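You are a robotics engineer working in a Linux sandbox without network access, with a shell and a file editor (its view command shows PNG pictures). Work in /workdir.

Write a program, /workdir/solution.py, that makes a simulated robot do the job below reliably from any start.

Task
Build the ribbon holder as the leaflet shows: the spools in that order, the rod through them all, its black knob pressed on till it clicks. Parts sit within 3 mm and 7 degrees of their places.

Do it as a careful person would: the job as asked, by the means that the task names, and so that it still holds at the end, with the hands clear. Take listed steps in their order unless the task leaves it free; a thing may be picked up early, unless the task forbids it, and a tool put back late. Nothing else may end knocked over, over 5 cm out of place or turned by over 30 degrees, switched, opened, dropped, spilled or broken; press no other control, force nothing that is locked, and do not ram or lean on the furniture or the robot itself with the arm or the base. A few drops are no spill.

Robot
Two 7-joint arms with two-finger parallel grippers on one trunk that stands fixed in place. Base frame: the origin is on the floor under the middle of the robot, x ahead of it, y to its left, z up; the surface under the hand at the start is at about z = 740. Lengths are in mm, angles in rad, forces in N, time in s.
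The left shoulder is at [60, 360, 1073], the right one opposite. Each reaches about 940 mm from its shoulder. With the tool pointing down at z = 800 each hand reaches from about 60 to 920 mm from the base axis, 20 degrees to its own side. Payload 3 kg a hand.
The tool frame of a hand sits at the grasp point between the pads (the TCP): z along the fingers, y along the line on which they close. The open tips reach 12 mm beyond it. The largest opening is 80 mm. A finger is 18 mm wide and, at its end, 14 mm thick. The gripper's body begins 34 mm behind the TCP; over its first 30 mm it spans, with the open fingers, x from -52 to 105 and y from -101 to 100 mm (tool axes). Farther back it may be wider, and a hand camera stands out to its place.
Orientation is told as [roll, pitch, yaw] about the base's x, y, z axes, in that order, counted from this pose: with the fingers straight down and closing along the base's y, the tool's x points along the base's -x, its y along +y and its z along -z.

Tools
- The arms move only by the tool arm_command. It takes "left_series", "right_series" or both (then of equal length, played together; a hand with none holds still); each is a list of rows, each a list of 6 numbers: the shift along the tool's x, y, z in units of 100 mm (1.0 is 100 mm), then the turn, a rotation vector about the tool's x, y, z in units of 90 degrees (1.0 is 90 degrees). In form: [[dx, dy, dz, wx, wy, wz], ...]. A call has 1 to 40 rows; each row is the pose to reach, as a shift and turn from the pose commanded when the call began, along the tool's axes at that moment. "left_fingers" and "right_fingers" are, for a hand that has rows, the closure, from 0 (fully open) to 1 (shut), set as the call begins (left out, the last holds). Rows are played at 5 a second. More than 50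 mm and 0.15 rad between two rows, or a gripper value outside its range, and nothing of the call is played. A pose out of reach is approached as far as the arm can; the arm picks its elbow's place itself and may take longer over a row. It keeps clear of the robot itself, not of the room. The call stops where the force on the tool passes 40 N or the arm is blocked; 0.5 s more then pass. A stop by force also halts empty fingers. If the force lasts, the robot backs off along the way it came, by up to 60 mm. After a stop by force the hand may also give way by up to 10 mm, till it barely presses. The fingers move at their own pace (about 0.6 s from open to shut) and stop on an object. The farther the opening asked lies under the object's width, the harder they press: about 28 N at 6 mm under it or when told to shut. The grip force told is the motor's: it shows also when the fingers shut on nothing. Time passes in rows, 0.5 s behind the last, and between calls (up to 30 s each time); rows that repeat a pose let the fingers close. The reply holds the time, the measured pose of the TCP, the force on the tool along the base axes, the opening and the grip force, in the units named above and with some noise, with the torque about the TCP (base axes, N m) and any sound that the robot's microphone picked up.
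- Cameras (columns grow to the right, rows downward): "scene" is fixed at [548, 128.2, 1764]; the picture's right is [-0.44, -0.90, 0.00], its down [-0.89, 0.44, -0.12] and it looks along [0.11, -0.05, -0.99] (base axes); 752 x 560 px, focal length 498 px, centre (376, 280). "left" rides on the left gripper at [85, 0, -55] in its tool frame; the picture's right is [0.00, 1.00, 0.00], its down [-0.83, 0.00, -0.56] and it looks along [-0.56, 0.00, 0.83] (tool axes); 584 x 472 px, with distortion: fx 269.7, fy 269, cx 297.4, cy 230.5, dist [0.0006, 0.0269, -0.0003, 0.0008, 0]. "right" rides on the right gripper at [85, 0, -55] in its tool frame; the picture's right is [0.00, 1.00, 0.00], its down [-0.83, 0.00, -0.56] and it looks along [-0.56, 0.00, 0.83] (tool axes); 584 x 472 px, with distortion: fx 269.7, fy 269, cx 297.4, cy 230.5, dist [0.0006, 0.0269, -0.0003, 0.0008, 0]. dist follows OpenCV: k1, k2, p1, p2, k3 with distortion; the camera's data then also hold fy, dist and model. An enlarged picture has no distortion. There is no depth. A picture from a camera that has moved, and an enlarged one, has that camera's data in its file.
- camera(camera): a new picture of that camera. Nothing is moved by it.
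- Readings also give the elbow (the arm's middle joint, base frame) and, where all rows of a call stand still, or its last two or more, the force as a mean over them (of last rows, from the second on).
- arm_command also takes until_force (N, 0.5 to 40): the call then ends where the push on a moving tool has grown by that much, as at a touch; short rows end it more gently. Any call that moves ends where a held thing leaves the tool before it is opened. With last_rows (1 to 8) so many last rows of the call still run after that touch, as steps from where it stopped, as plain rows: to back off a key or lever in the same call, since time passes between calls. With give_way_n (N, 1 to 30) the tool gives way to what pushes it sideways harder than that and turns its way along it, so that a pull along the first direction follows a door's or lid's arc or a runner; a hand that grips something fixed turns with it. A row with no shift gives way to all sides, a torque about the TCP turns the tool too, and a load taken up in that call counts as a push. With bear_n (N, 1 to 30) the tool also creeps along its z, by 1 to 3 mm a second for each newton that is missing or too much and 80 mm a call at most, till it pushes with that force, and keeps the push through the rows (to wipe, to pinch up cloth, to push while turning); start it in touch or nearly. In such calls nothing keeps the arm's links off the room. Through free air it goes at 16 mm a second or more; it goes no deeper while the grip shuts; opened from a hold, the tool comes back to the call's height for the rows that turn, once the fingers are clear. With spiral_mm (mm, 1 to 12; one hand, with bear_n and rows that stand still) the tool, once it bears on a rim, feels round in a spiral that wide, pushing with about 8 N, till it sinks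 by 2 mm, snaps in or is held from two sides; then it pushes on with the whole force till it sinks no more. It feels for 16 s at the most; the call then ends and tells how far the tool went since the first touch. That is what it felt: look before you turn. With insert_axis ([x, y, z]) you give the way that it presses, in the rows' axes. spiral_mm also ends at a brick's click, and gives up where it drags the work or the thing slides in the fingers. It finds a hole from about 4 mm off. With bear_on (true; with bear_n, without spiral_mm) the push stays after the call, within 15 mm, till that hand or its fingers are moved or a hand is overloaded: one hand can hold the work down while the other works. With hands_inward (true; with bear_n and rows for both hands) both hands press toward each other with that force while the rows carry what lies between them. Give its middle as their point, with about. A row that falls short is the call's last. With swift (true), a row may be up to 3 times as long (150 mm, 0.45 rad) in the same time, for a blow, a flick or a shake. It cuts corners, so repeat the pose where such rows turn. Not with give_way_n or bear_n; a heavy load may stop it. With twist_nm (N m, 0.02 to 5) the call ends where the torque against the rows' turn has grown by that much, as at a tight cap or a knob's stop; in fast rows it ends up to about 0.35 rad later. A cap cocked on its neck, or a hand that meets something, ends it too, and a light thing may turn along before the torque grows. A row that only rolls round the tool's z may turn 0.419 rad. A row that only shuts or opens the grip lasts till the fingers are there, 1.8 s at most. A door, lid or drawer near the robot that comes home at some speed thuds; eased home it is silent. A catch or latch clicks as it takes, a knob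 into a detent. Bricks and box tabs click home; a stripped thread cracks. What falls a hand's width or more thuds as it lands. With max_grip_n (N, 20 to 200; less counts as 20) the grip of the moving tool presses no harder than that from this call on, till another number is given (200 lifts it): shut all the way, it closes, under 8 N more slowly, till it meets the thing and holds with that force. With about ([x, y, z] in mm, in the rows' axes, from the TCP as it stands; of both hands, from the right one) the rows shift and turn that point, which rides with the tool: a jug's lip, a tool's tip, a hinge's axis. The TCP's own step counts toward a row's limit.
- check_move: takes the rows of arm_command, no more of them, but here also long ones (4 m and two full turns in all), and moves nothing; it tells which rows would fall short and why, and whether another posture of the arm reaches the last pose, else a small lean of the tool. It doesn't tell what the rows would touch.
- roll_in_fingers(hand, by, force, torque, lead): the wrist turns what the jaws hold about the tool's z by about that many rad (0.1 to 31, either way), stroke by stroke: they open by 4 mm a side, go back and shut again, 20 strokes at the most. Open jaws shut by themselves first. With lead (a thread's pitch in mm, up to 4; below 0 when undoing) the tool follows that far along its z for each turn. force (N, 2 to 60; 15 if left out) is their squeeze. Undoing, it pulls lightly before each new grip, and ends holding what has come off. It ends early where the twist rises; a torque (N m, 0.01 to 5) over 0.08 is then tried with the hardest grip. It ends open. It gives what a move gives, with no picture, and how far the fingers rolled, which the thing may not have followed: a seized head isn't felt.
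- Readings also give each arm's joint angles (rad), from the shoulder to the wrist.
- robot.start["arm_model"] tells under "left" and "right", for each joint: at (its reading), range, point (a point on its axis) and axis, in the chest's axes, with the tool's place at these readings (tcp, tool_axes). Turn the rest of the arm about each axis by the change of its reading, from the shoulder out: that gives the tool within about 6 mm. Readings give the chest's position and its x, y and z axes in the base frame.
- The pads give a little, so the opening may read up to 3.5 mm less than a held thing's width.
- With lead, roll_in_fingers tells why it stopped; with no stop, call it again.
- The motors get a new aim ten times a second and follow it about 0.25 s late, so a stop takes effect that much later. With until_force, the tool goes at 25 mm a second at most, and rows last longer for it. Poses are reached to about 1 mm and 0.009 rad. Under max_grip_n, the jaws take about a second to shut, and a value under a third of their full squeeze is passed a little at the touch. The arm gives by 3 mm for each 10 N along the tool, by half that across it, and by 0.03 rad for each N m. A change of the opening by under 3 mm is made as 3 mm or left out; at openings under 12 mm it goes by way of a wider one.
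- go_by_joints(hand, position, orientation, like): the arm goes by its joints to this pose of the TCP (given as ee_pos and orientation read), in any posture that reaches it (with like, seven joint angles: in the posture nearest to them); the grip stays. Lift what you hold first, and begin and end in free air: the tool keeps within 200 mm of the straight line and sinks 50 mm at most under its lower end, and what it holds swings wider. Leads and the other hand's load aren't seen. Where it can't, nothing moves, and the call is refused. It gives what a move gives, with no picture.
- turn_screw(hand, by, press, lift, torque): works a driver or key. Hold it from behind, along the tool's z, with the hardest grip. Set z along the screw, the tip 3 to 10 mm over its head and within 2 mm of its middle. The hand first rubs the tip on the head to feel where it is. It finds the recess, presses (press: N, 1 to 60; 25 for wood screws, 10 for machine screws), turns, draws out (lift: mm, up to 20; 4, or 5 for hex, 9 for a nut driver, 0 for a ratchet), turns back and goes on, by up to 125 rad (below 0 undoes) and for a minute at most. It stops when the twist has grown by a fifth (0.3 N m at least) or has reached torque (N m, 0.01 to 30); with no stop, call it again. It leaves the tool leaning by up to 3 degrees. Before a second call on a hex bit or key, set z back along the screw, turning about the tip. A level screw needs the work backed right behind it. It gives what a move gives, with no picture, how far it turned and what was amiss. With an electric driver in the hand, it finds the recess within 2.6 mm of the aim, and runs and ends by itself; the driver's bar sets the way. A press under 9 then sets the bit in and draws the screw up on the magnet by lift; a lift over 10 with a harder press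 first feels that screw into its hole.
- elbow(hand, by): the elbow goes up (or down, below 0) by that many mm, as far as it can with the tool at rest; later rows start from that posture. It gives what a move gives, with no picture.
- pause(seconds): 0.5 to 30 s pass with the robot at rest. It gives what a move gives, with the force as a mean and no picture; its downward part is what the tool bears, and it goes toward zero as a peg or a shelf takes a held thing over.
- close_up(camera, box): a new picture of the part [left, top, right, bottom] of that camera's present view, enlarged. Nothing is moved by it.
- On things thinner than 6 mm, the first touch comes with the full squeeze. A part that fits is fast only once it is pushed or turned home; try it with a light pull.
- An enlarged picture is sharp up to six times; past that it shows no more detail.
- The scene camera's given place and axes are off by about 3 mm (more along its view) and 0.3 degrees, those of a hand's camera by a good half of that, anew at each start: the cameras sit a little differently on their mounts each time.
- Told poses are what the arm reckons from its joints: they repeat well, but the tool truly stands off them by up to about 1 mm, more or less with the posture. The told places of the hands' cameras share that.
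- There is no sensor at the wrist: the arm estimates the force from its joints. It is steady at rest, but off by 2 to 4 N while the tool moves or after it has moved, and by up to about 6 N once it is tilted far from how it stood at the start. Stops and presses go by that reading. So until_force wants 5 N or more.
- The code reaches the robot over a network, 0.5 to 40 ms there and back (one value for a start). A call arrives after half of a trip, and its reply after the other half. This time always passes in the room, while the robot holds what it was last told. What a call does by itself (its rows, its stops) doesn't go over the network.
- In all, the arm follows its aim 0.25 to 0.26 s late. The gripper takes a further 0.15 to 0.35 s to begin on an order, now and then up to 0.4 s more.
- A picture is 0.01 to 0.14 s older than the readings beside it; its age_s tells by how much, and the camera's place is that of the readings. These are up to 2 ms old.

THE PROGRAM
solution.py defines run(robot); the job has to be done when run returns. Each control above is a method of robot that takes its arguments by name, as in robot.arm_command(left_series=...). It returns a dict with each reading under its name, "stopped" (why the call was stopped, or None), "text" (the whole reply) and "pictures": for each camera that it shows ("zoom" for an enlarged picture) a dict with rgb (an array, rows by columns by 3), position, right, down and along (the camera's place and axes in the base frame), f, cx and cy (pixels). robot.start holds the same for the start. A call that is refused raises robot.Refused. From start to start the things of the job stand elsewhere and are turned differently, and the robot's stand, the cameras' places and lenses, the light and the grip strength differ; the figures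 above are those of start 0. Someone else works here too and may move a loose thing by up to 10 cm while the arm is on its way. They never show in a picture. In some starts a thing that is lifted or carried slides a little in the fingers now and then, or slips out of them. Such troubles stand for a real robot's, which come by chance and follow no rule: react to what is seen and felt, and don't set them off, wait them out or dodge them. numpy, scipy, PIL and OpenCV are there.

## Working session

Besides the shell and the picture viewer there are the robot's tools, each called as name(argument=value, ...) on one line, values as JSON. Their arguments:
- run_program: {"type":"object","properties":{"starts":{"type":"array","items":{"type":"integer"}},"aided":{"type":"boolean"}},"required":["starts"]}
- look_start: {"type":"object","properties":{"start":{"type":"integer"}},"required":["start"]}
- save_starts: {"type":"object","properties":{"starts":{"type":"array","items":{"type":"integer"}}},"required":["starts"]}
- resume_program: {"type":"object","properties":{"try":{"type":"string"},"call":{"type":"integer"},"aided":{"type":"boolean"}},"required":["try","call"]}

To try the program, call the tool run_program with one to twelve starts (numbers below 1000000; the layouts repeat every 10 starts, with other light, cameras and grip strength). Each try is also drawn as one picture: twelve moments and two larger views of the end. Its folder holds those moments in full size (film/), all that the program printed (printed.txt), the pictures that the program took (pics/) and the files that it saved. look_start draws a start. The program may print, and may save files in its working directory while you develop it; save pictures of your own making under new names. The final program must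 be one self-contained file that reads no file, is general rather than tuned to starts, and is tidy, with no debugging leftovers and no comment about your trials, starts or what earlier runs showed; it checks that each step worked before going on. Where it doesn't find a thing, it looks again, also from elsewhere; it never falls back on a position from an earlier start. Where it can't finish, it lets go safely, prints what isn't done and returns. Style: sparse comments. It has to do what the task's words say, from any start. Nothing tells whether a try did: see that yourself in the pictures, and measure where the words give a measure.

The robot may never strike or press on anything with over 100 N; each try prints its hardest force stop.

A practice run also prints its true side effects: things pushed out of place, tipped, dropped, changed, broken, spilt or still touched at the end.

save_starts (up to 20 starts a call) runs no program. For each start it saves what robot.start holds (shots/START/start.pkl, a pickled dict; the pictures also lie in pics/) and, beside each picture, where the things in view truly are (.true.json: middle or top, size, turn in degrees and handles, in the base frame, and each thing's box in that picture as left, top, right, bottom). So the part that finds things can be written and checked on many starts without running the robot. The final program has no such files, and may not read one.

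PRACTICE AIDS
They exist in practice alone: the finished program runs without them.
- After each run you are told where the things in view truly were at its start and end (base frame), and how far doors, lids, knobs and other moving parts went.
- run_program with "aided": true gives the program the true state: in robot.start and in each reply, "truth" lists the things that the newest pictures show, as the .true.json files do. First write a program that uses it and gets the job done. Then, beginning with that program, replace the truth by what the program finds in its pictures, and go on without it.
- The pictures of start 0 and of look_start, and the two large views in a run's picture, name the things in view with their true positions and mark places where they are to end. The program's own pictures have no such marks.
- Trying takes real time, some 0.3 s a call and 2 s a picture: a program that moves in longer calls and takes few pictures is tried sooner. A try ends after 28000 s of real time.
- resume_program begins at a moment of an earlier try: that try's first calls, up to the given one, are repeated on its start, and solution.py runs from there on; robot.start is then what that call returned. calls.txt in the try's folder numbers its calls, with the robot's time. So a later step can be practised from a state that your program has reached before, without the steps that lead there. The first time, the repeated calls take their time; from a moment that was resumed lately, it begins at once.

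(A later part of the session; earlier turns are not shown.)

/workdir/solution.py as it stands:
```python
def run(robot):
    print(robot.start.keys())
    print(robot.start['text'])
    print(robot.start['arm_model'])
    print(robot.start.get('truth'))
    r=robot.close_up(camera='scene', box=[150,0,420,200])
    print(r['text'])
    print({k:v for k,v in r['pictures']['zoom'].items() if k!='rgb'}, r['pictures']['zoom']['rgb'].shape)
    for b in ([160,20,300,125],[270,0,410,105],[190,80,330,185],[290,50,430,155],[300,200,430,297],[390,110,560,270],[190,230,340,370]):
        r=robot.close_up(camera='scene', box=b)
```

View /workdir/runs/002_start0/pics/001_zoom.png

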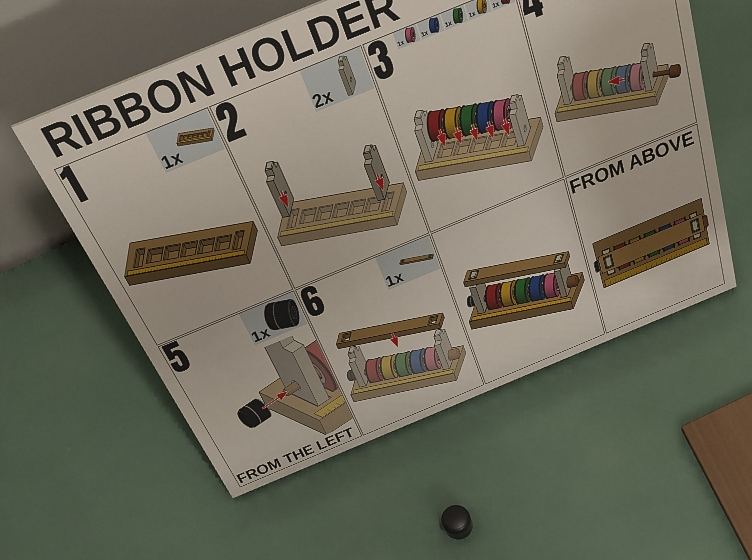

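View /workdir/runs/002_start0/pics/003_zoom.png

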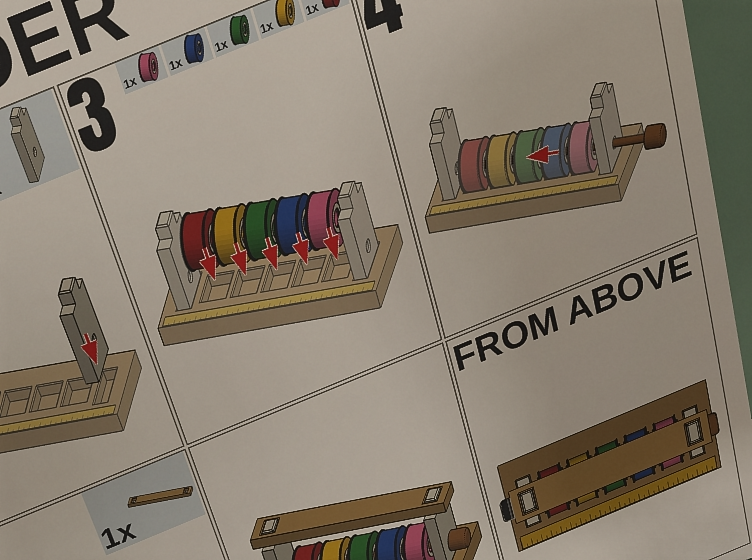

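View /workdir/runs/002_start0/pics/004_zoom.png

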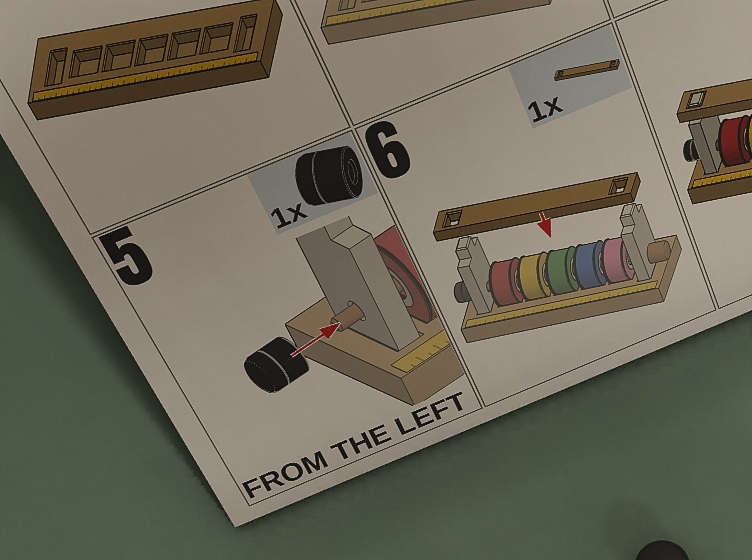

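View /workdir/runs/002_start0/pics/006_zoom.png

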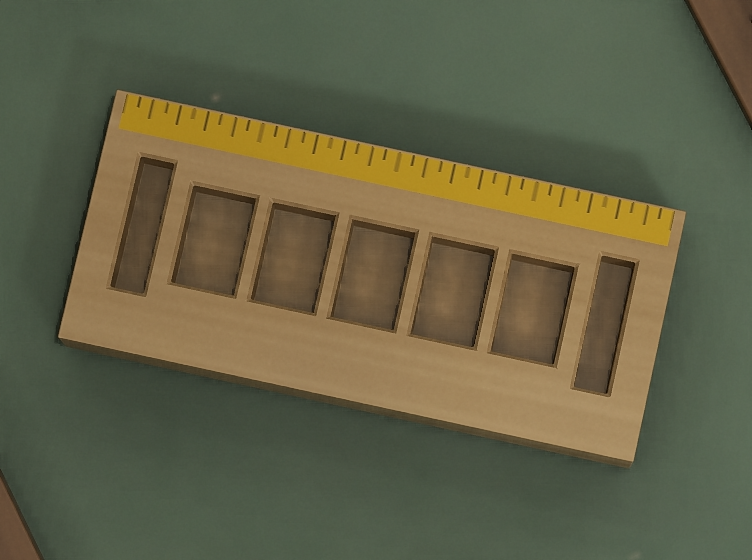

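View /workdir/runs/002_start0/pics/007_zoom.png

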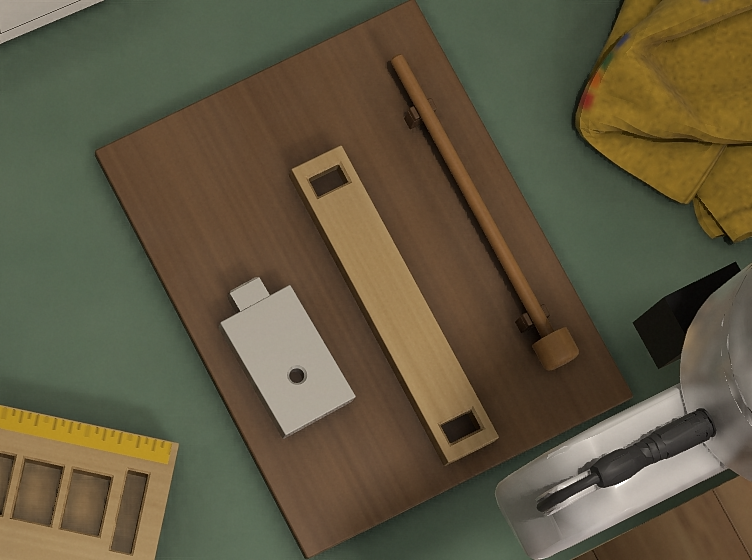

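View /workdir/runs/002_start0/pics/008_zoom.png

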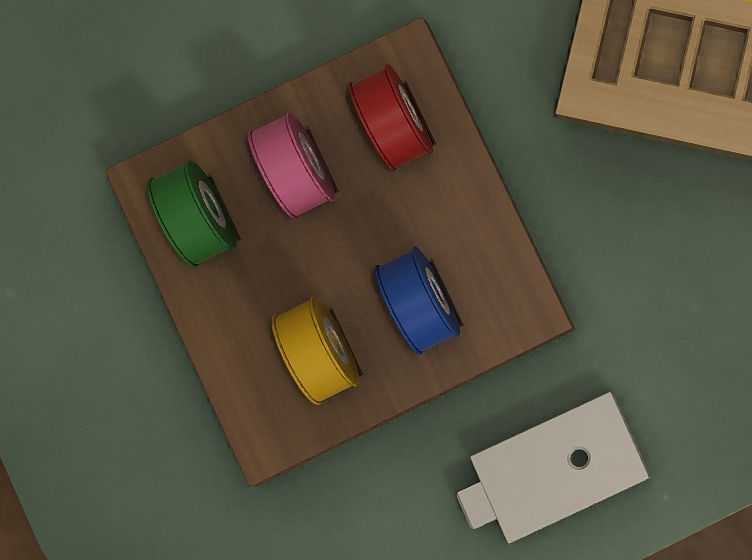

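View /workdir/runs/002_start0/film.png

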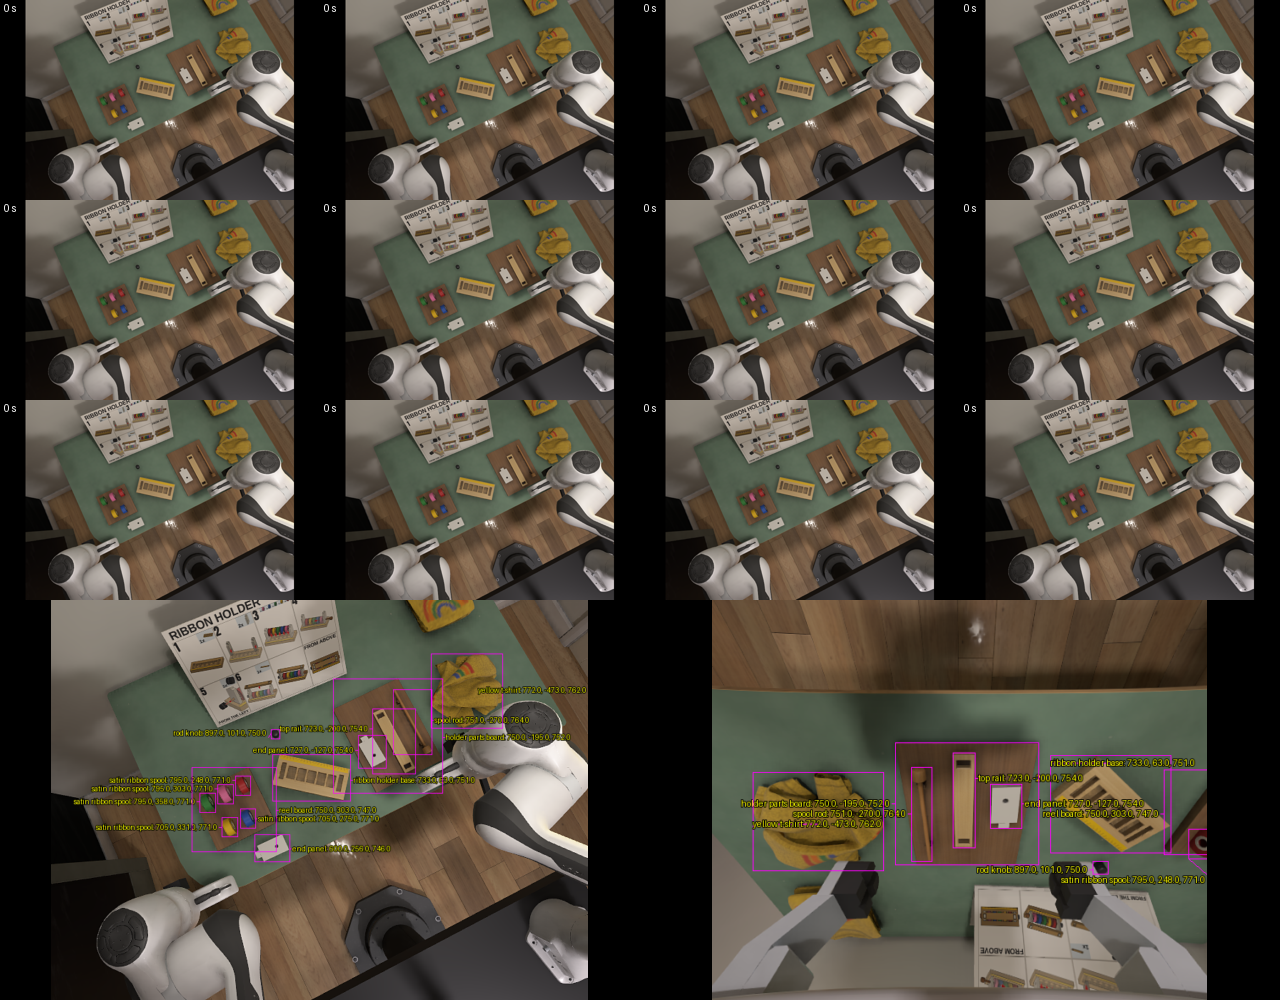

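```bash
cd /workdir; cat > /tmp/m.py <<'E'
import pickle, json, numpy as np
from PIL import Image
for k in range(0,3):
    W=Image.new('RGB',(1504,1120))
    for i in range(4):
        s=k*4+i
        d=pickle.load(open(f'shots/{s}/start.pkl','rb'))
        W.paste(Image.fromarray(d['pictures']['scene']['rgb']),((i%2)*752,(i//2)*560))
    W.save(f'/tmp/m{k}.png')
for s in range(20):
    d=pickle.load(open(f'shots/{s}/start.pkl','rb'))
    print(s,d['left_ee_pos'],d['right_ee_pos'],d['chest position'],d['pictures']['scene']['position'],d['pictures']['scene']['f'],d['pictures']['left']['f'])
    if s<12:
      for t in json.load(open(f'shots/{s}/pics/000_scene.true.json'))['things']:
        print('   ',t['name'],t['centre'],t.get('size'),t.get('yaw'),t.get('tilt'))
E
python3 /tmp/m.py
```

```text
0 [556.6, 408.2, 1007.6] [566.6, -198.9, 1025.3] [0.1, -0.0, 1073.0] [ 548.   128.2 1764. ] 497.8 269.7
    ribbon holder base [733.0, 63.0, 751.0] [208.0, 92.0, 22.0] 51.0 0
    satin ribbon spool [795.0, 248.0, 771.0] [50.0, 50.0, 22.0] 38.0 90
    satin ribbon spool [705.0, 331.0, 771.0] [50.0, 50.0, 22.0] 38.0 90
    satin ribbon spool [795.0, 358.0, 771.0] [50.0, 50.0, 22.0] 38.0 90
    satin ribbon spool [705.0, 275.0, 771.0] [50.0, 50.0, 22.0] 38.0 90
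    satin ribbon spool [795.0, 303.0, 771.0] [50.0, 50.0, 22.0] 38.0 90
    end panel [600.0, 256.0, 746.0] [92.0, 48.0, 12.0] 88.0 0
    end panel [727.0, -127.0, 754.0] [92.0, 48.0, 12.0] 3.0 0
    spool rod [751.0, -270.0, 764.0] [22.0, 22.0, 211.0] -90.0 90
    top rail [723.0, -200.0, 754.0] [200.0, 34.0, 12.0] 0.0 0
    rod knob [897.0, 101.0, 750.0] [22.0, 22.0, 20.0] -15.0 0
    holder parts board [750.0, -195.0, 752.0] [220.0, 280.0, 24.0] -90.0 0
    reel board [750.0, 303.0, 747.0] [180.0, 180.0, 15.0] -90.0 0
    yellow t-shirt [772.0, -473.0, 762.0] None None None
1 [622.9, 156.8, 1051.4] [436.5, -333.8, 1039.5] [-0.0, 0.0, 1073.1] [ 483.9 -126.3 1784.5] 612.0 269.7
    ribbon holder base [796.0, -159.0, 751.0] [208.0, 92.0, 22.0] -102.0 0
    satin ribbon spool [795.0, 48.0, 771.0] [50.0, 50.0, 22.0] 38.0 90
    satin ribbon spool [705.0, 131.0, 771.0] [50.0, 50.0, 22.0] 38.0 90
    satin ribbon spool [795.0, 158.0, 771.0] [50.0, 50.0, 22.0] 38.0 90
    satin ribbon spool [705.0, 75.0, 771.0] [50.0, 50.0, 22.0] 38.0 90
    satin ribbon spool [795.0, 103.0, 771.0] [50.0, 50.0, 22.0] 38.0 90
    end panel [935.0, -267.0, 746.0] [92.0, 48.0, 12.0] -121.0 0
    end panel [637.0, -177.0, 746.0] [92.0, 48.0, 12.0] 7.0 0
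    spool rod [730.0, -497.0, 764.0] [22.0, 22.0, 211.0] -91.0 90
    top rail [704.0, -383.0, 754.0] [200.0, 34.0, 12.0] -151.0 0
    rod knob [633.0, -278.0, 750.0] [22.0, 22.0, 20.0] -91.0 0
    reel board [750.0, 103.0, 747.0] [180.0, 180.0, 15.0] -90.0 0
    holder parts board [730.0, -421.0, 752.0] [220.0, 280.0, 24.0] -91.0 0
2 [535.7, 160.1, 1026.8] [499.0, -318.6, 1082.3] [-0.1, -0.1, 1072.9] [ 511.8 -238.4 1770.3] 631.2 269.7
    ribbon holder base [756.0, -77.0, 751.0] [208.0, 92.0, 22.0] -113.0 0
    satin ribbon spool [795.0, 98.0, 771.0] [50.0, 50.0, 22.0] 38.0 90
    satin ribbon spool [705.0, 181.0, 771.0] [50.0, 50.0, 22.0] 38.0 90
    satin ribbon spool [795.0, 208.0, 771.0] [50.0, 50.0, 22.0] 38.0 90
    satin ribbon spool [705.0, 125.0, 771.0] [50.0, 50.0, 22.0] 38.0 90
    satin ribbon spool [795.0, 153.0, 771.0] [50.0, 50.0, 22.0] 38.0 90
    end panel [866.0, -282.0, 754.0] [92.0, 48.0, 12.0] 13.0 0
    end panel [612.0, -178.0, 746.0] [92.0, 48.0, 12.0] -94.0 0
    spool rod [757.0, -457.0, 764.0] [22.0, 22.0, 211.0] -87.0 90
    top rail [726.0, -388.0, 754.0] [200.0, 34.0, 12.0] 3.0 0
    rod knob [636.0, -331.0, 758.0] [22.0, 22.0, 20.0] -115.0 0
    reel board [750.0, 153.0, 747.0] [180.0, 180.0, 15.0] -90.0 0
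    holder parts board [753.0, -382.0, 752.0] [220.0, 280.0, 24.0] -87.0 0
3 [635.8, 279.8, 1072.0] [504.2, -204.0, 1075.4] [0.0, -0.1, 1073.0] [ 527.2 -223.6 1711.2] 658.0 269.7
    ribbon holder base [824.0, 80.0, 751.0] [208.0, 92.0, 22.0] 47.0 0
    satin ribbon spool [795.0, 248.0, 771.0] [50.0, 50.0, 22.0] 38.0 90
    satin ribbon spool [705.0, 331.0, 771.0] [50.0, 50.0, 22.0] 38.0 90
    satin ribbon spool [795.0, 358.0, 771.0] [50.0, 50.0, 22.0] 38.0 90
    satin ribbon spool [705.0, 275.0, 771.0] [50.0, 50.0, 22.0] 38.0 90
    satin ribbon spool [795.0, 303.0, 771.0] [50.0, 50.0, 22.0] 38.0 90
    end panel [628.0, 137.0, 746.0] [92.0, 48.0, 12.0] 2.0 0
    end panel [632.0, -3.0, 746.0] [92.0, 48.0, 12.0] -91.0 0
    spool rod [784.0, -278.0, 764.0] [22.0, 22.0, 211.0] -80.0 90
    top rail [745.0, -214.0, 754.0] [200.0, 34.0, 12.0] 10.0 0
    rod knob [645.0, -290.0, 758.0] [22.0, 22.0, 20.0] 105.0 0
    reel board [750.0, 303.0, 747.0] [180.0, 180.0, 15.0] -90.0 0
    holder parts board [770.0, -204.0, 752.0] [220.0, 280.0, 24.0] -80.0 0
4 [581.7, 234.3, 1044.3] [503.7, -196.6, 1042.7] [-0.1, -0.2, 1072.8] [ 345.  -336.7 2046.9] 754.9 269.7
    ribbon holder base [769.0, -60.0, 751.0] [208.0, 92.0, 22.0] -94.0 0
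    satin ribbon spool [790.0, 151.0, 771.0] [50.0, 50.0, 22.0] 37.0 90
    satin ribbon spool [702.0, 236.0, 771.0] [50.0, 50.0, 22.0] 36.0 90
    satin ribbon spool [793.0, 260.0, 771.0] [50.0, 50.0, 22.0] 36.0 90
    satin ribbon spool [700.0, 180.0, 771.0] [50.0, 50.0, 22.0] 37.0 90
    satin ribbon spool [791.0, 206.0, 771.0] [50.0, 50.0, 22.0] 36.0 90
    end panel [649.0, -174.0, 751.0] [92.0, 48.0, 12.0] 75.0 7
    end panel [849.0, -222.0, 754.0] [92.0, 48.0, 12.0] 160.0 0
    spool rod [732.0, -380.0, 764.0] [22.0, 22.0, 211.0] -87.0 90
    top rail [700.0, -311.0, 754.0] [200.0, 34.0, 12.0] 3.0 0
    rod knob [897.0, -98.0, 750.0] [22.0, 22.0, 20.0] 33.0 0
    reel board [746.0, 207.0, 747.0] [180.0, 180.0, 15.0] -91.0 0
    holder parts board [727.0, -305.0, 752.0] [220.0, 280.0, 24.0] -87.0 0
5 [383.2, 627.9, 1003.6] [608.2, -258.2, 1084.1] [0.1, 0.1, 1073.2] [ 431.   208.8 1934.9] 688.8 269.7
    ribbon holder base [783.0, -45.0, 751.0] [208.0, 92.0, 22.0] 48.0 0
    satin ribbon spool [795.0, 148.0, 771.0] [50.0, 50.0, 22.0] 38.0 90
    satin ribbon spool [705.0, 231.0, 771.0] [50.0, 50.0, 22.0] 38.0 90
    satin ribbon spool [795.0, 258.0, 771.0] [50.0, 50.0, 22.0] 38.0 90
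    satin ribbon spool [705.0, 175.0, 771.0] [50.0, 50.0, 22.0] 38.0 90
    satin ribbon spool [795.0, 203.0, 771.0] [50.0, 50.0, 22.0] 38.0 90
    end panel [608.0, -25.0, 746.0] [92.0, 48.0, 12.0] 131.0 0
    end panel [757.0, -229.0, 754.0] [92.0, 48.0, 12.0] -14.0 0
    spool rod [769.0, -379.0, 764.0] [22.0, 22.0, 211.0] -90.0 90
    top rail [741.0, -309.0, 754.0] [200.0, 34.0, 12.0] 0.0 0
    rod knob [645.0, -196.0, 758.0] [22.0, 22.0, 20.0] 44.0 0
    holder parts board [768.0, -304.0, 752.0] [220.0, 280.0, 24.0] -90.0 0
6 [601.5, 136.9, 1017.3] [486.1, -256.1, 1031.6] [0.1, 0.1, 1072.8] [ 566.1 -128.9 1788.3] 517.9 269.7
    ribbon holder base [817.0, -93.0, 751.0] [208.0, 92.0, 22.0] -19.0 0
    satin ribbon spool [795.0, 98.0, 771.0] [50.0, 50.0, 22.0] 38.0 90
    satin ribbon spool [705.0, 181.0, 771.0] [50.0, 50.0, 22.0] 38.0 90
    satin ribbon spool [795.0, 208.0, 771.0] [50.0, 50.0, 22.0] 38.0 90
    satin ribbon spool [705.0, 125.0, 771.0] [50.0, 50.0, 22.0] 38.0 90
    satin ribbon spool [795.0, 153.0, 771.0] [50.0, 50.0, 22.0] 38.0 90
    end panel [586.0, -13.0, 746.0] [92.0, 48.0, 12.0] -89.0 0
    end panel [597.0, -155.0, 746.0] [92.0, 48.0, 12.0] -103.0 0
    spool rod [773.0, -451.0, 764.0] [22.0, 22.0, 211.0] -94.0 90
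    top rail [751.0, -379.0, 754.0] [200.0, 34.0, 12.0] -4.0 0
    rod knob [662.0, -203.0, 750.0] [22.0, 22.0, 20.0] -44.0 0
    reel board [750.0, 153.0, 747.0] [180.0, 180.0, 15.0] -90.0 0
    holder parts board [778.0, -376.0, 752.0] [220.0, 280.0, 24.0] -94.0 0
7 [518.8, 184.0, 1081.9] [600.0, -273.1, 1054.7] [0.1, -0.0, 1073.0] [ 448.9  185.7 2087.1] 769.3 269.7
    ribbon holder base [745.0, -49.0, 751.0] [208.0, 92.0, 22.0] -138.0 0
    satin ribbon spool [795.0, 148.0, 771.0] [50.0, 50.0, 22.0] 38.0 90
    satin ribbon spool [705.0, 231.0, 771.0] [50.0, 50.0, 22.0] 38.0 90
    satin ribbon spool [795.0, 258.0, 771.0] [50.0, 50.0, 22.0] 38.0 90
    satin ribbon spool [705.0, 175.0, 771.0] [50.0, 50.0, 22.0] 38.0 90
    satin ribbon spool [795.0, 203.0, 771.0] [50.0, 50.0, 22.0] 38.0 90
    end panel [674.0, -223.0, 754.0] [92.0, 48.0, 12.0] -5.0 0
    end panel [888.0, -298.0, 752.0] [92.0, 48.0, 12.0] -73.0 9
    spool rod [726.0, -373.0, 764.0] [22.0, 22.0, 211.0] -95.0 90
    top rail [683.0, -286.0, 754.0] [200.0, 34.0, 12.0] -2.0 0
    rod knob [812.0, -309.0, 758.0] [22.0, 22.0, 20.0] 63.0 0
    holder parts board [732.0, -298.0, 752.0] [220.0, 280.0, 24.0] -95.0 0
    reel board [750.0, 203.0, 747.0] [180.0, 180.0, 15.0] -90.0 0
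8 [682.5, 135.2, 1041.9] [561.3, -357.3, 1041.9] [0.1, -0.0, 1072.7] [ 610.1 -416.6 1733.6] 605.6 269.7
    ribbon holder base [809.0, -99.0, 751.0] [208.0, 92.0, 22.0] -7.0 0
    satin ribbon spool [795.0, 98.0, 771.0] [50.0, 50.0, 22.0] 38.0 90
    satin ribbon spool [705.0, 181.0, 771.0] [50.0, 50.0, 22.0] 38.0 90
    satin ribbon spool [795.0, 208.0, 771.0] [50.0, 50.0, 22.0] 38.0 90
    satin ribbon spool [705.0, 125.0, 771.0] [50.0, 50.0, 22.0] 38.0 90
    satin ribbon spool [795.0, 153.0, 771.0] [50.0, 50.0, 22.0] 38.0 90
    end panel [682.0, -265.0, 754.0] [92.0, 48.0, 12.0] 57.0 0
    end panel [628.0, -84.0, 746.0] [92.0, 48.0, 12.0] -101.0 0
    spool rod [751.0, -420.0, 764.0] [22.0, 22.0, 211.0] -90.0 90
    top rail [723.0, -350.0, 754.0] [200.0, 34.0, 12.0] 0.0 0
    rod knob [698.0, -497.0, 750.0] [22.0, 22.0, 20.0] -16.0 0
    reel board [750.0, 153.0, 747.0] [180.0, 180.0, 15.0] -90.0 0
    holder parts board [750.0, -345.0, 752.0] [220.0, 280.0, 24.0] -90.0 0
    yellow t-shirt [772.0, -623.0, 762.0] None None None
9 [547.9, 139.5, 1046.1] [518.9, -334.4, 1043.5] [0.0, 0.0, 1073.0] [ 488.6   24.3 1750.1] 769.3 269.7
    ribbon holder base [743.0, -144.0, 751.0] [208.0, 92.0, 22.0] 136.0 0
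    satin ribbon spool [795.0, 48.0, 771.0] [50.0, 50.0, 22.0] 38.0 90
    satin ribbon spool [705.0, 131.0, 771.0] [50.0, 50.0, 22.0] 38.0 90
    satin ribbon spool [795.0, 158.0, 771.0] [50.0, 50.0, 22.0] 38.0 90
    satin ribbon spool [705.0, 75.0, 771.0] [50.0, 50.0, 22.0] 38.0 90
    satin ribbon spool [795.0, 103.0, 771.0] [50.0, 50.0, 22.0] 38.0 90
    end panel [917.0, -213.0, 746.0] [92.0, 48.0, 12.0] 88.0 0
    end panel [764.0, -325.0, 754.0] [92.0, 48.0, 12.0] -175.0 0
    spool rod [751.0, -470.0, 764.0] [22.0, 22.0, 211.0] -90.0 90
    top rail [707.0, -408.0, 754.0] [200.0, 34.0, 12.0] -1.0 0
    rod knob [668.0, -325.0, 758.0] [22.0, 22.0, 20.0] 76.0 0
    reel board [750.0, 103.0, 747.0] [180.0, 180.0, 15.0] -90.0 0
    holder parts board [750.0, -395.0, 752.0] [220.0, 280.0, 24.0] -90.0 0
10 [462.1, 316.9, 1089.9] [542.1, -168.6, 991.9] [0.0, -0.2, 1073.0] [ 408.1  166.6 1716.1] 756.8 269.7
    ribbon holder base [733.0, 63.0, 751.0] [208.0, 92.0, 22.0] 51.0 0
    satin ribbon spool [795.0, 248.0, 771.0] [50.0, 50.0, 22.0] 38.0 90
    satin ribbon spool [705.0, 331.0, 771.0] [50.0, 50.0, 22.0] 38.0 90
    satin ribbon spool [795.0, 358.0, 771.0] [50.0, 50.0, 22.0] 38.0 90
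    satin ribbon spool [705.0, 275.0, 771.0] [50.0, 50.0, 22.0] 38.0 90
    satin ribbon spool [795.0, 303.0, 771.0] [50.0, 50.0, 22.0] 38.0 90
    end panel [600.0, 256.0, 746.0] [92.0, 48.0, 12.0] 88.0 0
    end panel [727.0, -127.0, 754.0] [92.0, 48.0, 12.0] 3.0 0
    spool rod [751.0, -270.0, 764.0] [22.0, 22.0, 211.0] -90.0 90
    top rail [723.0, -200.0, 754.0] [200.0, 34.0, 12.0] 0.0 0
    rod knob [897.0, 101.0, 750.0] [22.0, 22.0, 20.0] -15.0 0
    holder parts board [750.0, -195.0, 752.0] [220.0, 280.0, 24.0] -90.0 0
    yellow t-shirt [772.0, -473.0, 762.0] None None None
    reel board [750.0, 303.0, 747.0] [180.0, 180.0, 15.0] -90.0 0
11 [420.9, 574.2, 997.1] [497.7, -360.4, 1075.8] [0.2, -0.0, 1073.2] [ 443.8 -218.5 1930.3] 769.3 269.7
    ribbon holder base [796.0, -159.0, 751.0] [208.0, 92.0, 22.0] -102.0 0
    satin ribbon spool [795.0, 48.0, 771.0] [50.0, 50.0, 22.0] 38.0 90
    satin ribbon spool [705.0, 131.0, 771.0] [50.0, 50.0, 22.0] 38.0 90
    satin ribbon spool [795.0, 158.0, 771.0] [50.0, 50.0, 22.0] 38.0 90
    satin ribbon spool [705.0, 75.0, 771.0] [50.0, 50.0, 22.0] 38.0 90
    satin ribbon spool [795.0, 103.0, 771.0] [50.0, 50.0, 22.0] 38.0 90
    end panel [935.0, -267.0, 746.0] [92.0, 48.0, 12.0] -121.0 0
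    end panel [637.0, -177.0, 746.0] [92.0, 48.0, 12.0] 7.0 0
    spool rod [730.0, -497.0, 764.0] [22.0, 22.0, 211.0] -91.0 90
    top rail [704.0, -383.0, 754.0] [200.0, 34.0, 12.0] -151.0 0
    rod knob [633.0, -278.0, 750.0] [22.0, 22.0, 20.0] -91.0 0
    holder parts board [730.0, -421.0, 752.0] [220.0, 280.0, 24.0] -91.0 0
12 [413.1, 588.5, 1050.5] [566.7, -329.4, 1002.3] [0.2, 0.1, 1073.1] [ 341.5  297.9 2274.8] 769.3 269.7
13 [536.7, 252.9, 1050.0] [638.8, -159.0, 1020.0] [-0.1, -0.1, 1073.1] [ 541.6 -248.9 1705.3] 533.2 269.7
14 [564.4, 151.4, 1064.6] [543.7, -311.8, 1007.2] [-0.1, 0.2, 1073.0] [ 546.7 -322.1 1728.1] 609.7 269.7
15 [661.2, 168.0, 1020.7] [487.5, -252.0, 1014.5] [-0.0, 0.0, 1073.0] [ 475.5 -290.6 1715. ] 636.8 269.7
16 [558.1, 114.9, 1016.5] [561.9, -275.9, 1063.1] [-0.0, -0.1, 1073.1] [ 622.2  205.8 1727.6] 442.3 269.7
17 [542.4, 183.4, 1039.0] [460.7, -243.7, 1065.3] [-0.0, -0.1, 1073.2] [ 490.   -14.7 1761.6] 699.0 269.7
18 [665.3, 156.1, 1028.6] [567.1, -377.7, 1085.0] [0.1, 0.1, 1073.2] [ 579.6 -411.4 1730.6] 587.8 269.7
19 [419.9, 576.5, 1017.8] [525.3, -437.9, 1014.8] [0.0, -0.1, 1072.8] [ 384.3   57.8 1936.4] 693.2 269.7
```

View /tmp/m0.png

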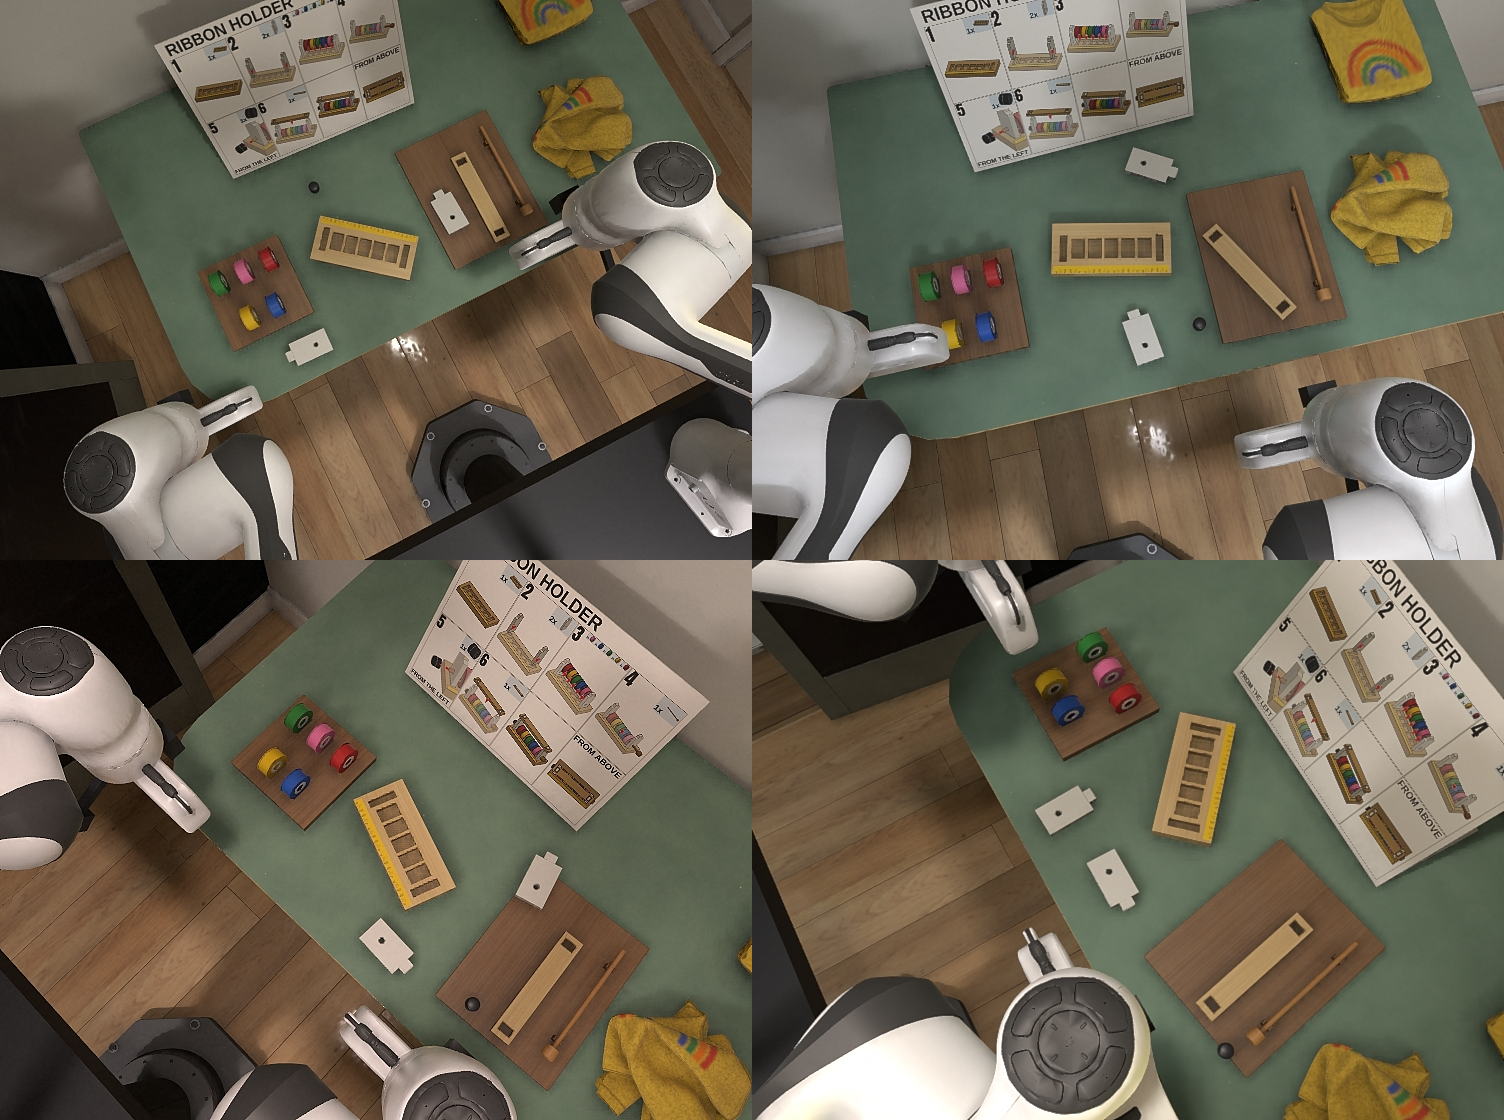

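View /tmp/m1.png

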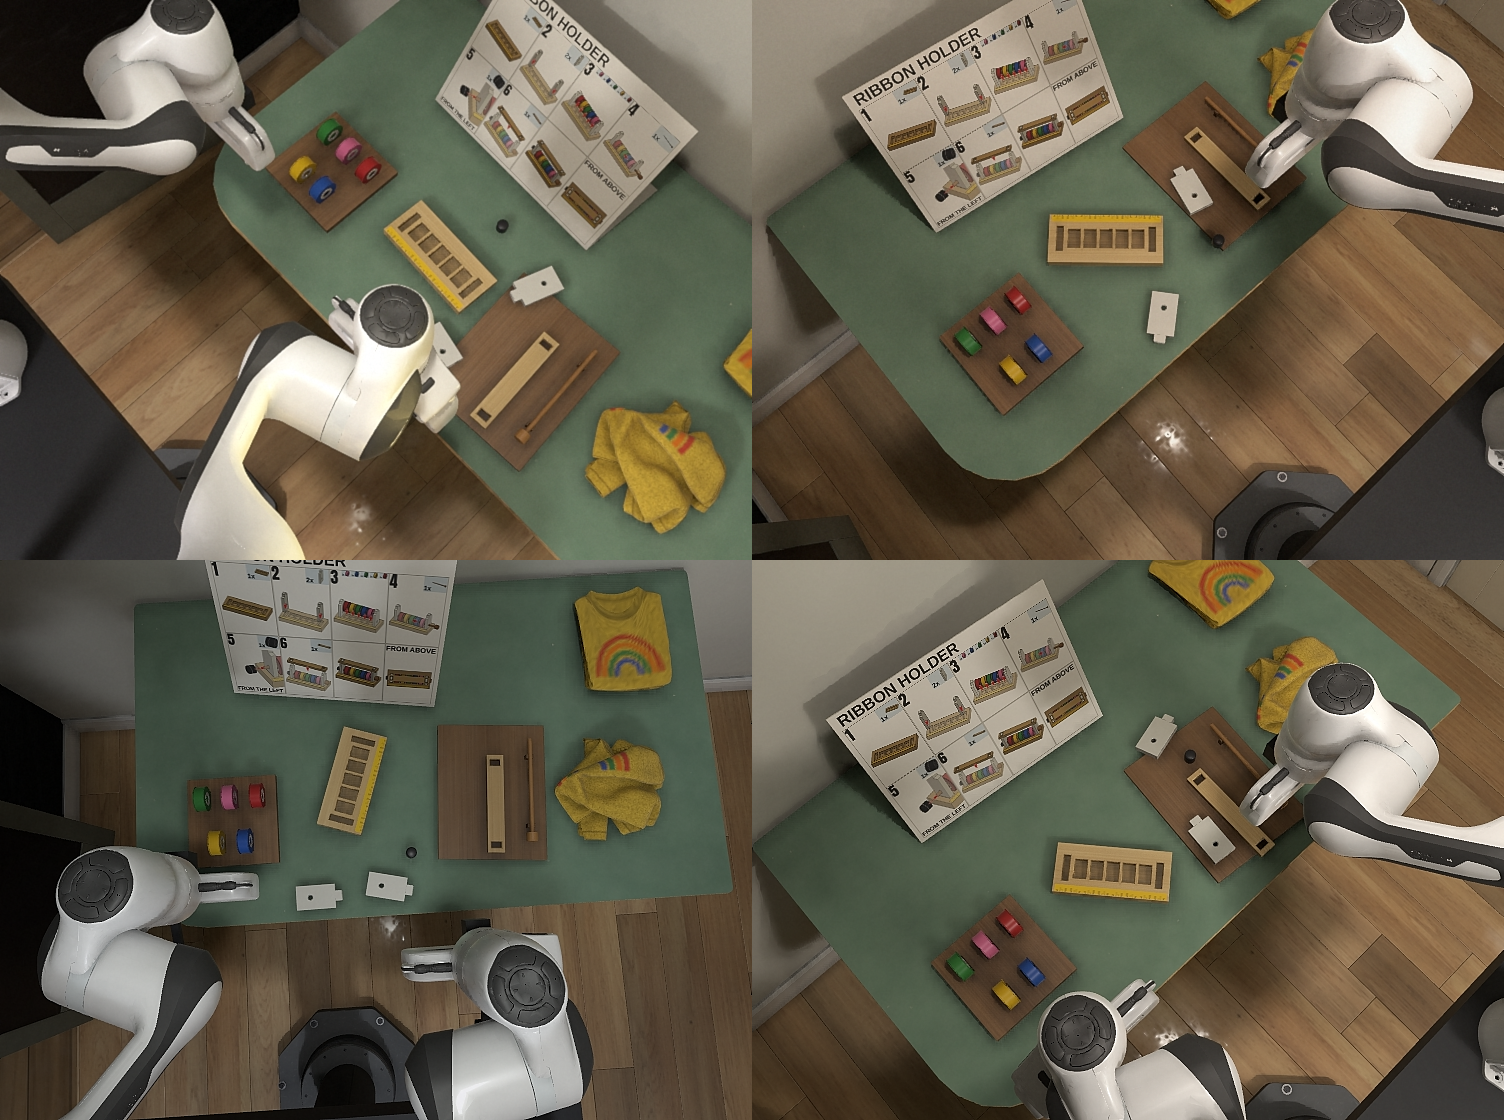

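View /tmp/m2.png

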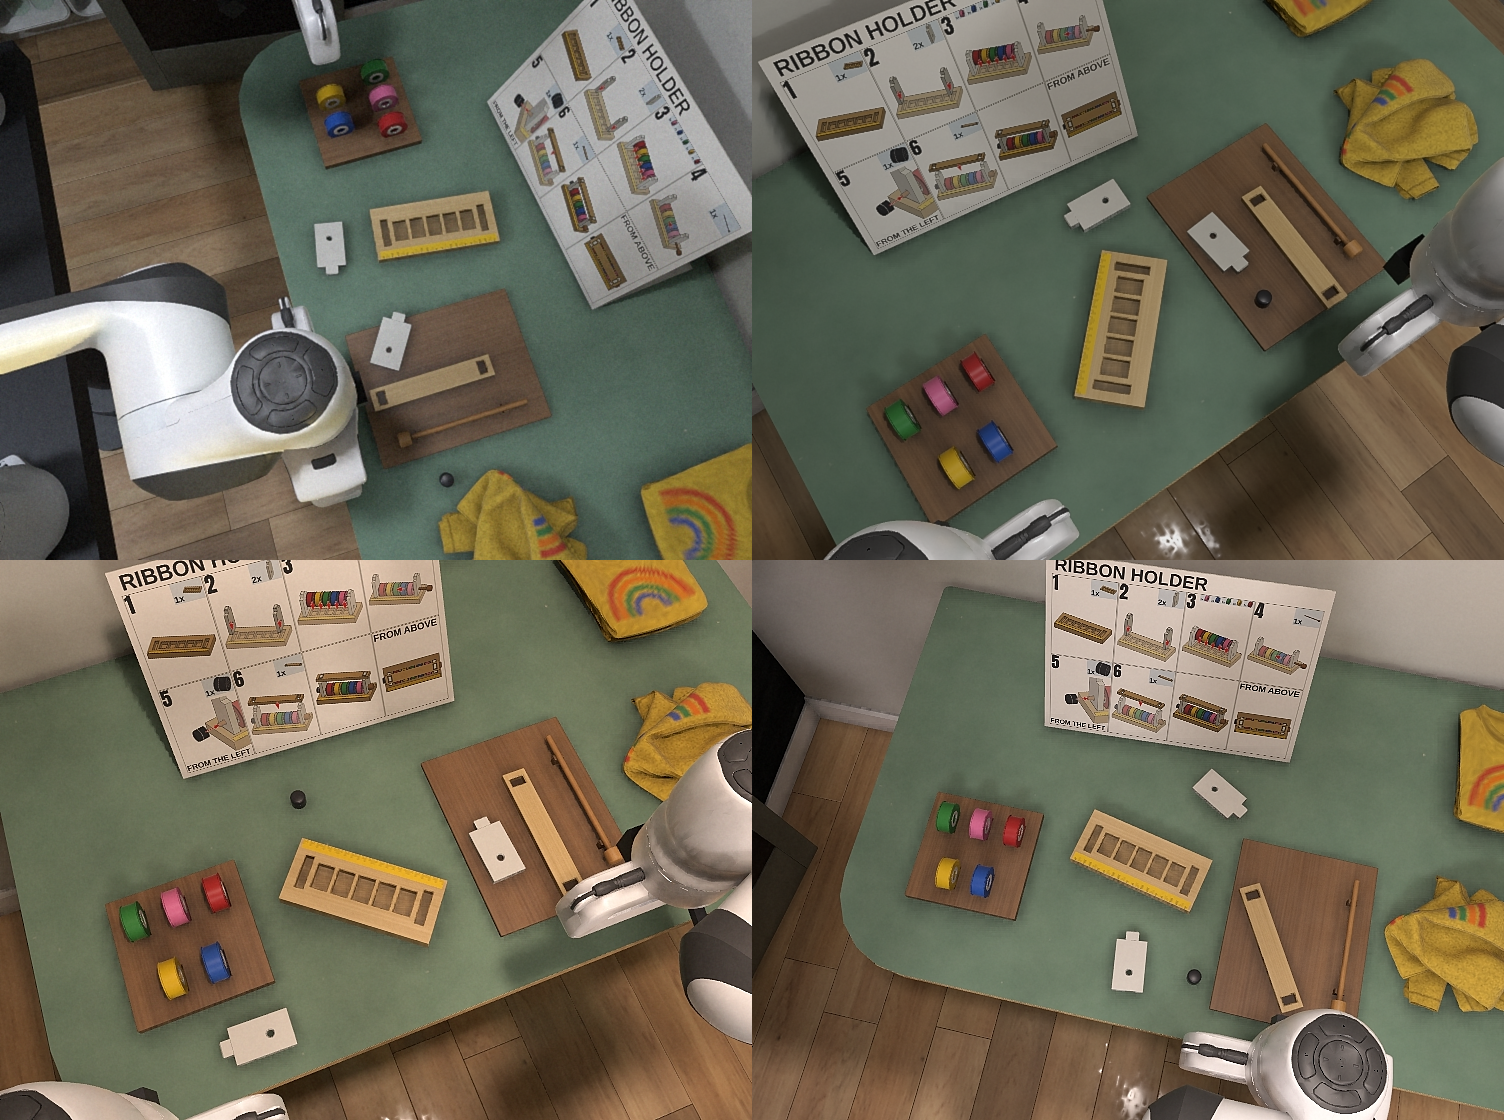

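```bash
mkdir -p /workdir/dev; cd /workdir; cat > dev/exp_lib.py <<'E'
import time, pickle
import numpy as np, cv2
from scipy.spatial.transform import Rotation as Rot
R0 = np.diag([-1., 1., -1.])
def unit(v):
    v=np.asarray(v,float); return v/np.linalg.norm(v)
def rv(v): return Rot.from_rotvec(v).as_matrix()
def frame(z,y):
    z=unit(z); y=unit(np.asarray(y,float)-z*np.dot(y,z)); return np.column_stack([np.cross(y,z),y,z])
def down(yaw=0,tilt=0):
    return rv([0,0,np.radians(yaw)])@R0@rv([0,np.radians(tilt),0])
class X:
    def __init__(s,robot): s.r=robot; s.last=robot.start; s.n=0
    def pose(s,h):
        return np.array(s.last[h+'_ee_pos']), Rot.from_euler('xyz',s.last[h+'_orientation']).as_matrix()@R0
    def rows(s,h,p,R,step=40,astep=.13):
        p0,Ra=s.pose(h)
        d=Ra.T@(np.asarray(p,float)-p0); w=Rot.from_matrix(Ra.T@R).as_rotvec()
        n=int(max(1,np.ceil(np.linalg.norm(d)/step),np.ceil(np.linalg.norm(w)/astep)))
        return [list(np.r_[d*k/n/100,w*k/n/(np.pi/2)]) for k in range(1,n+1)]
    def move(s,h,p,R=None,f=None,step=40,**k):
        if R is None: R=s.pose(h)[1]
        a={h+'_series':s.rows(h,p,R,step)}
        if f is not None: a[h+'_fingers']=f
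        t=time.time(); s.last=s.r.arm_command(**a,**k); s.say(h,t); return s.last
    def joints(s,h,p,R,like=None):
        t=time.time(); a=dict(hand=h,position=list(map(float,p)),orientation=list(Rot.from_matrix(R@R0).as_euler('xyz')))
        if like is not None: a['like']=list(like)
        s.last=s.r.go_by_joints(**a); s.say(h,t); return s.last
    def say(s,h,t):
        L=s.last
        print(h,'t',L['time_s'],L[h+'_ee_pos'],L[h+'_orientation'],'F',L[h+'_wrist_force'],'w',L[h+'_gripper_width'],L[h+'_joint angles'],L['stopped'],list(L.get('pictures',{})),'%.1fs'%(time.time()-t))
    def zoom_at(s,cam,P,half):
        c=s.r.camera(camera=cam)['pictures'][cam]
        d=np.asarray(P,float)-c['position']; z=d@c['along']
        u=c['cx']+c['f']*(d@c['right'])/z; v=c['cy']+c['f']*(d@c['down'])/z
        H,W=c['rgb'].shape[:2]
        hw=half*c['f']/z; hh=hw*H/W
        box=[int(max(0,u-hw)),int(max(0,v-hh)),int(min(W,u+hw)),int(min(H,v+hh))]
        return s.r.close_up(camera=cam,box=box)
E
cat dev/exp_lib.py > solution.py; cat >> solution.py <<'E'
def run(robot):
    x=X(robot)
    x.move('right',[600,-100,1050],down(0))
    print(x.last['text'])
    r=robot.check_move(right_series=[[-4,0,2,0,0,0]]); print(r['text'], list(r))
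    for R in (frame([1,0,0],[0,0,1]),frame([1,0,0],[0,1,0]),frame([1,0,0],[0,-1,0])):
        try:
            x.joints('right',[700,0,1100],R)
            print(x.last['text'])
            t=time.time()
            x.zoom_at('scene',[620,0,1100],190)
            print('pics',time.time()-t)
            x.zoom_at('scene',[670,10,1100],110)
        except robot.Refused as e: print('refused',e)
    x.move('right',[700,0,1100],f=1)
    x.zoom_at('scene',[670,10,1100],110)
    robot.camera(camera='right')
E
```

```text
(no output)
```

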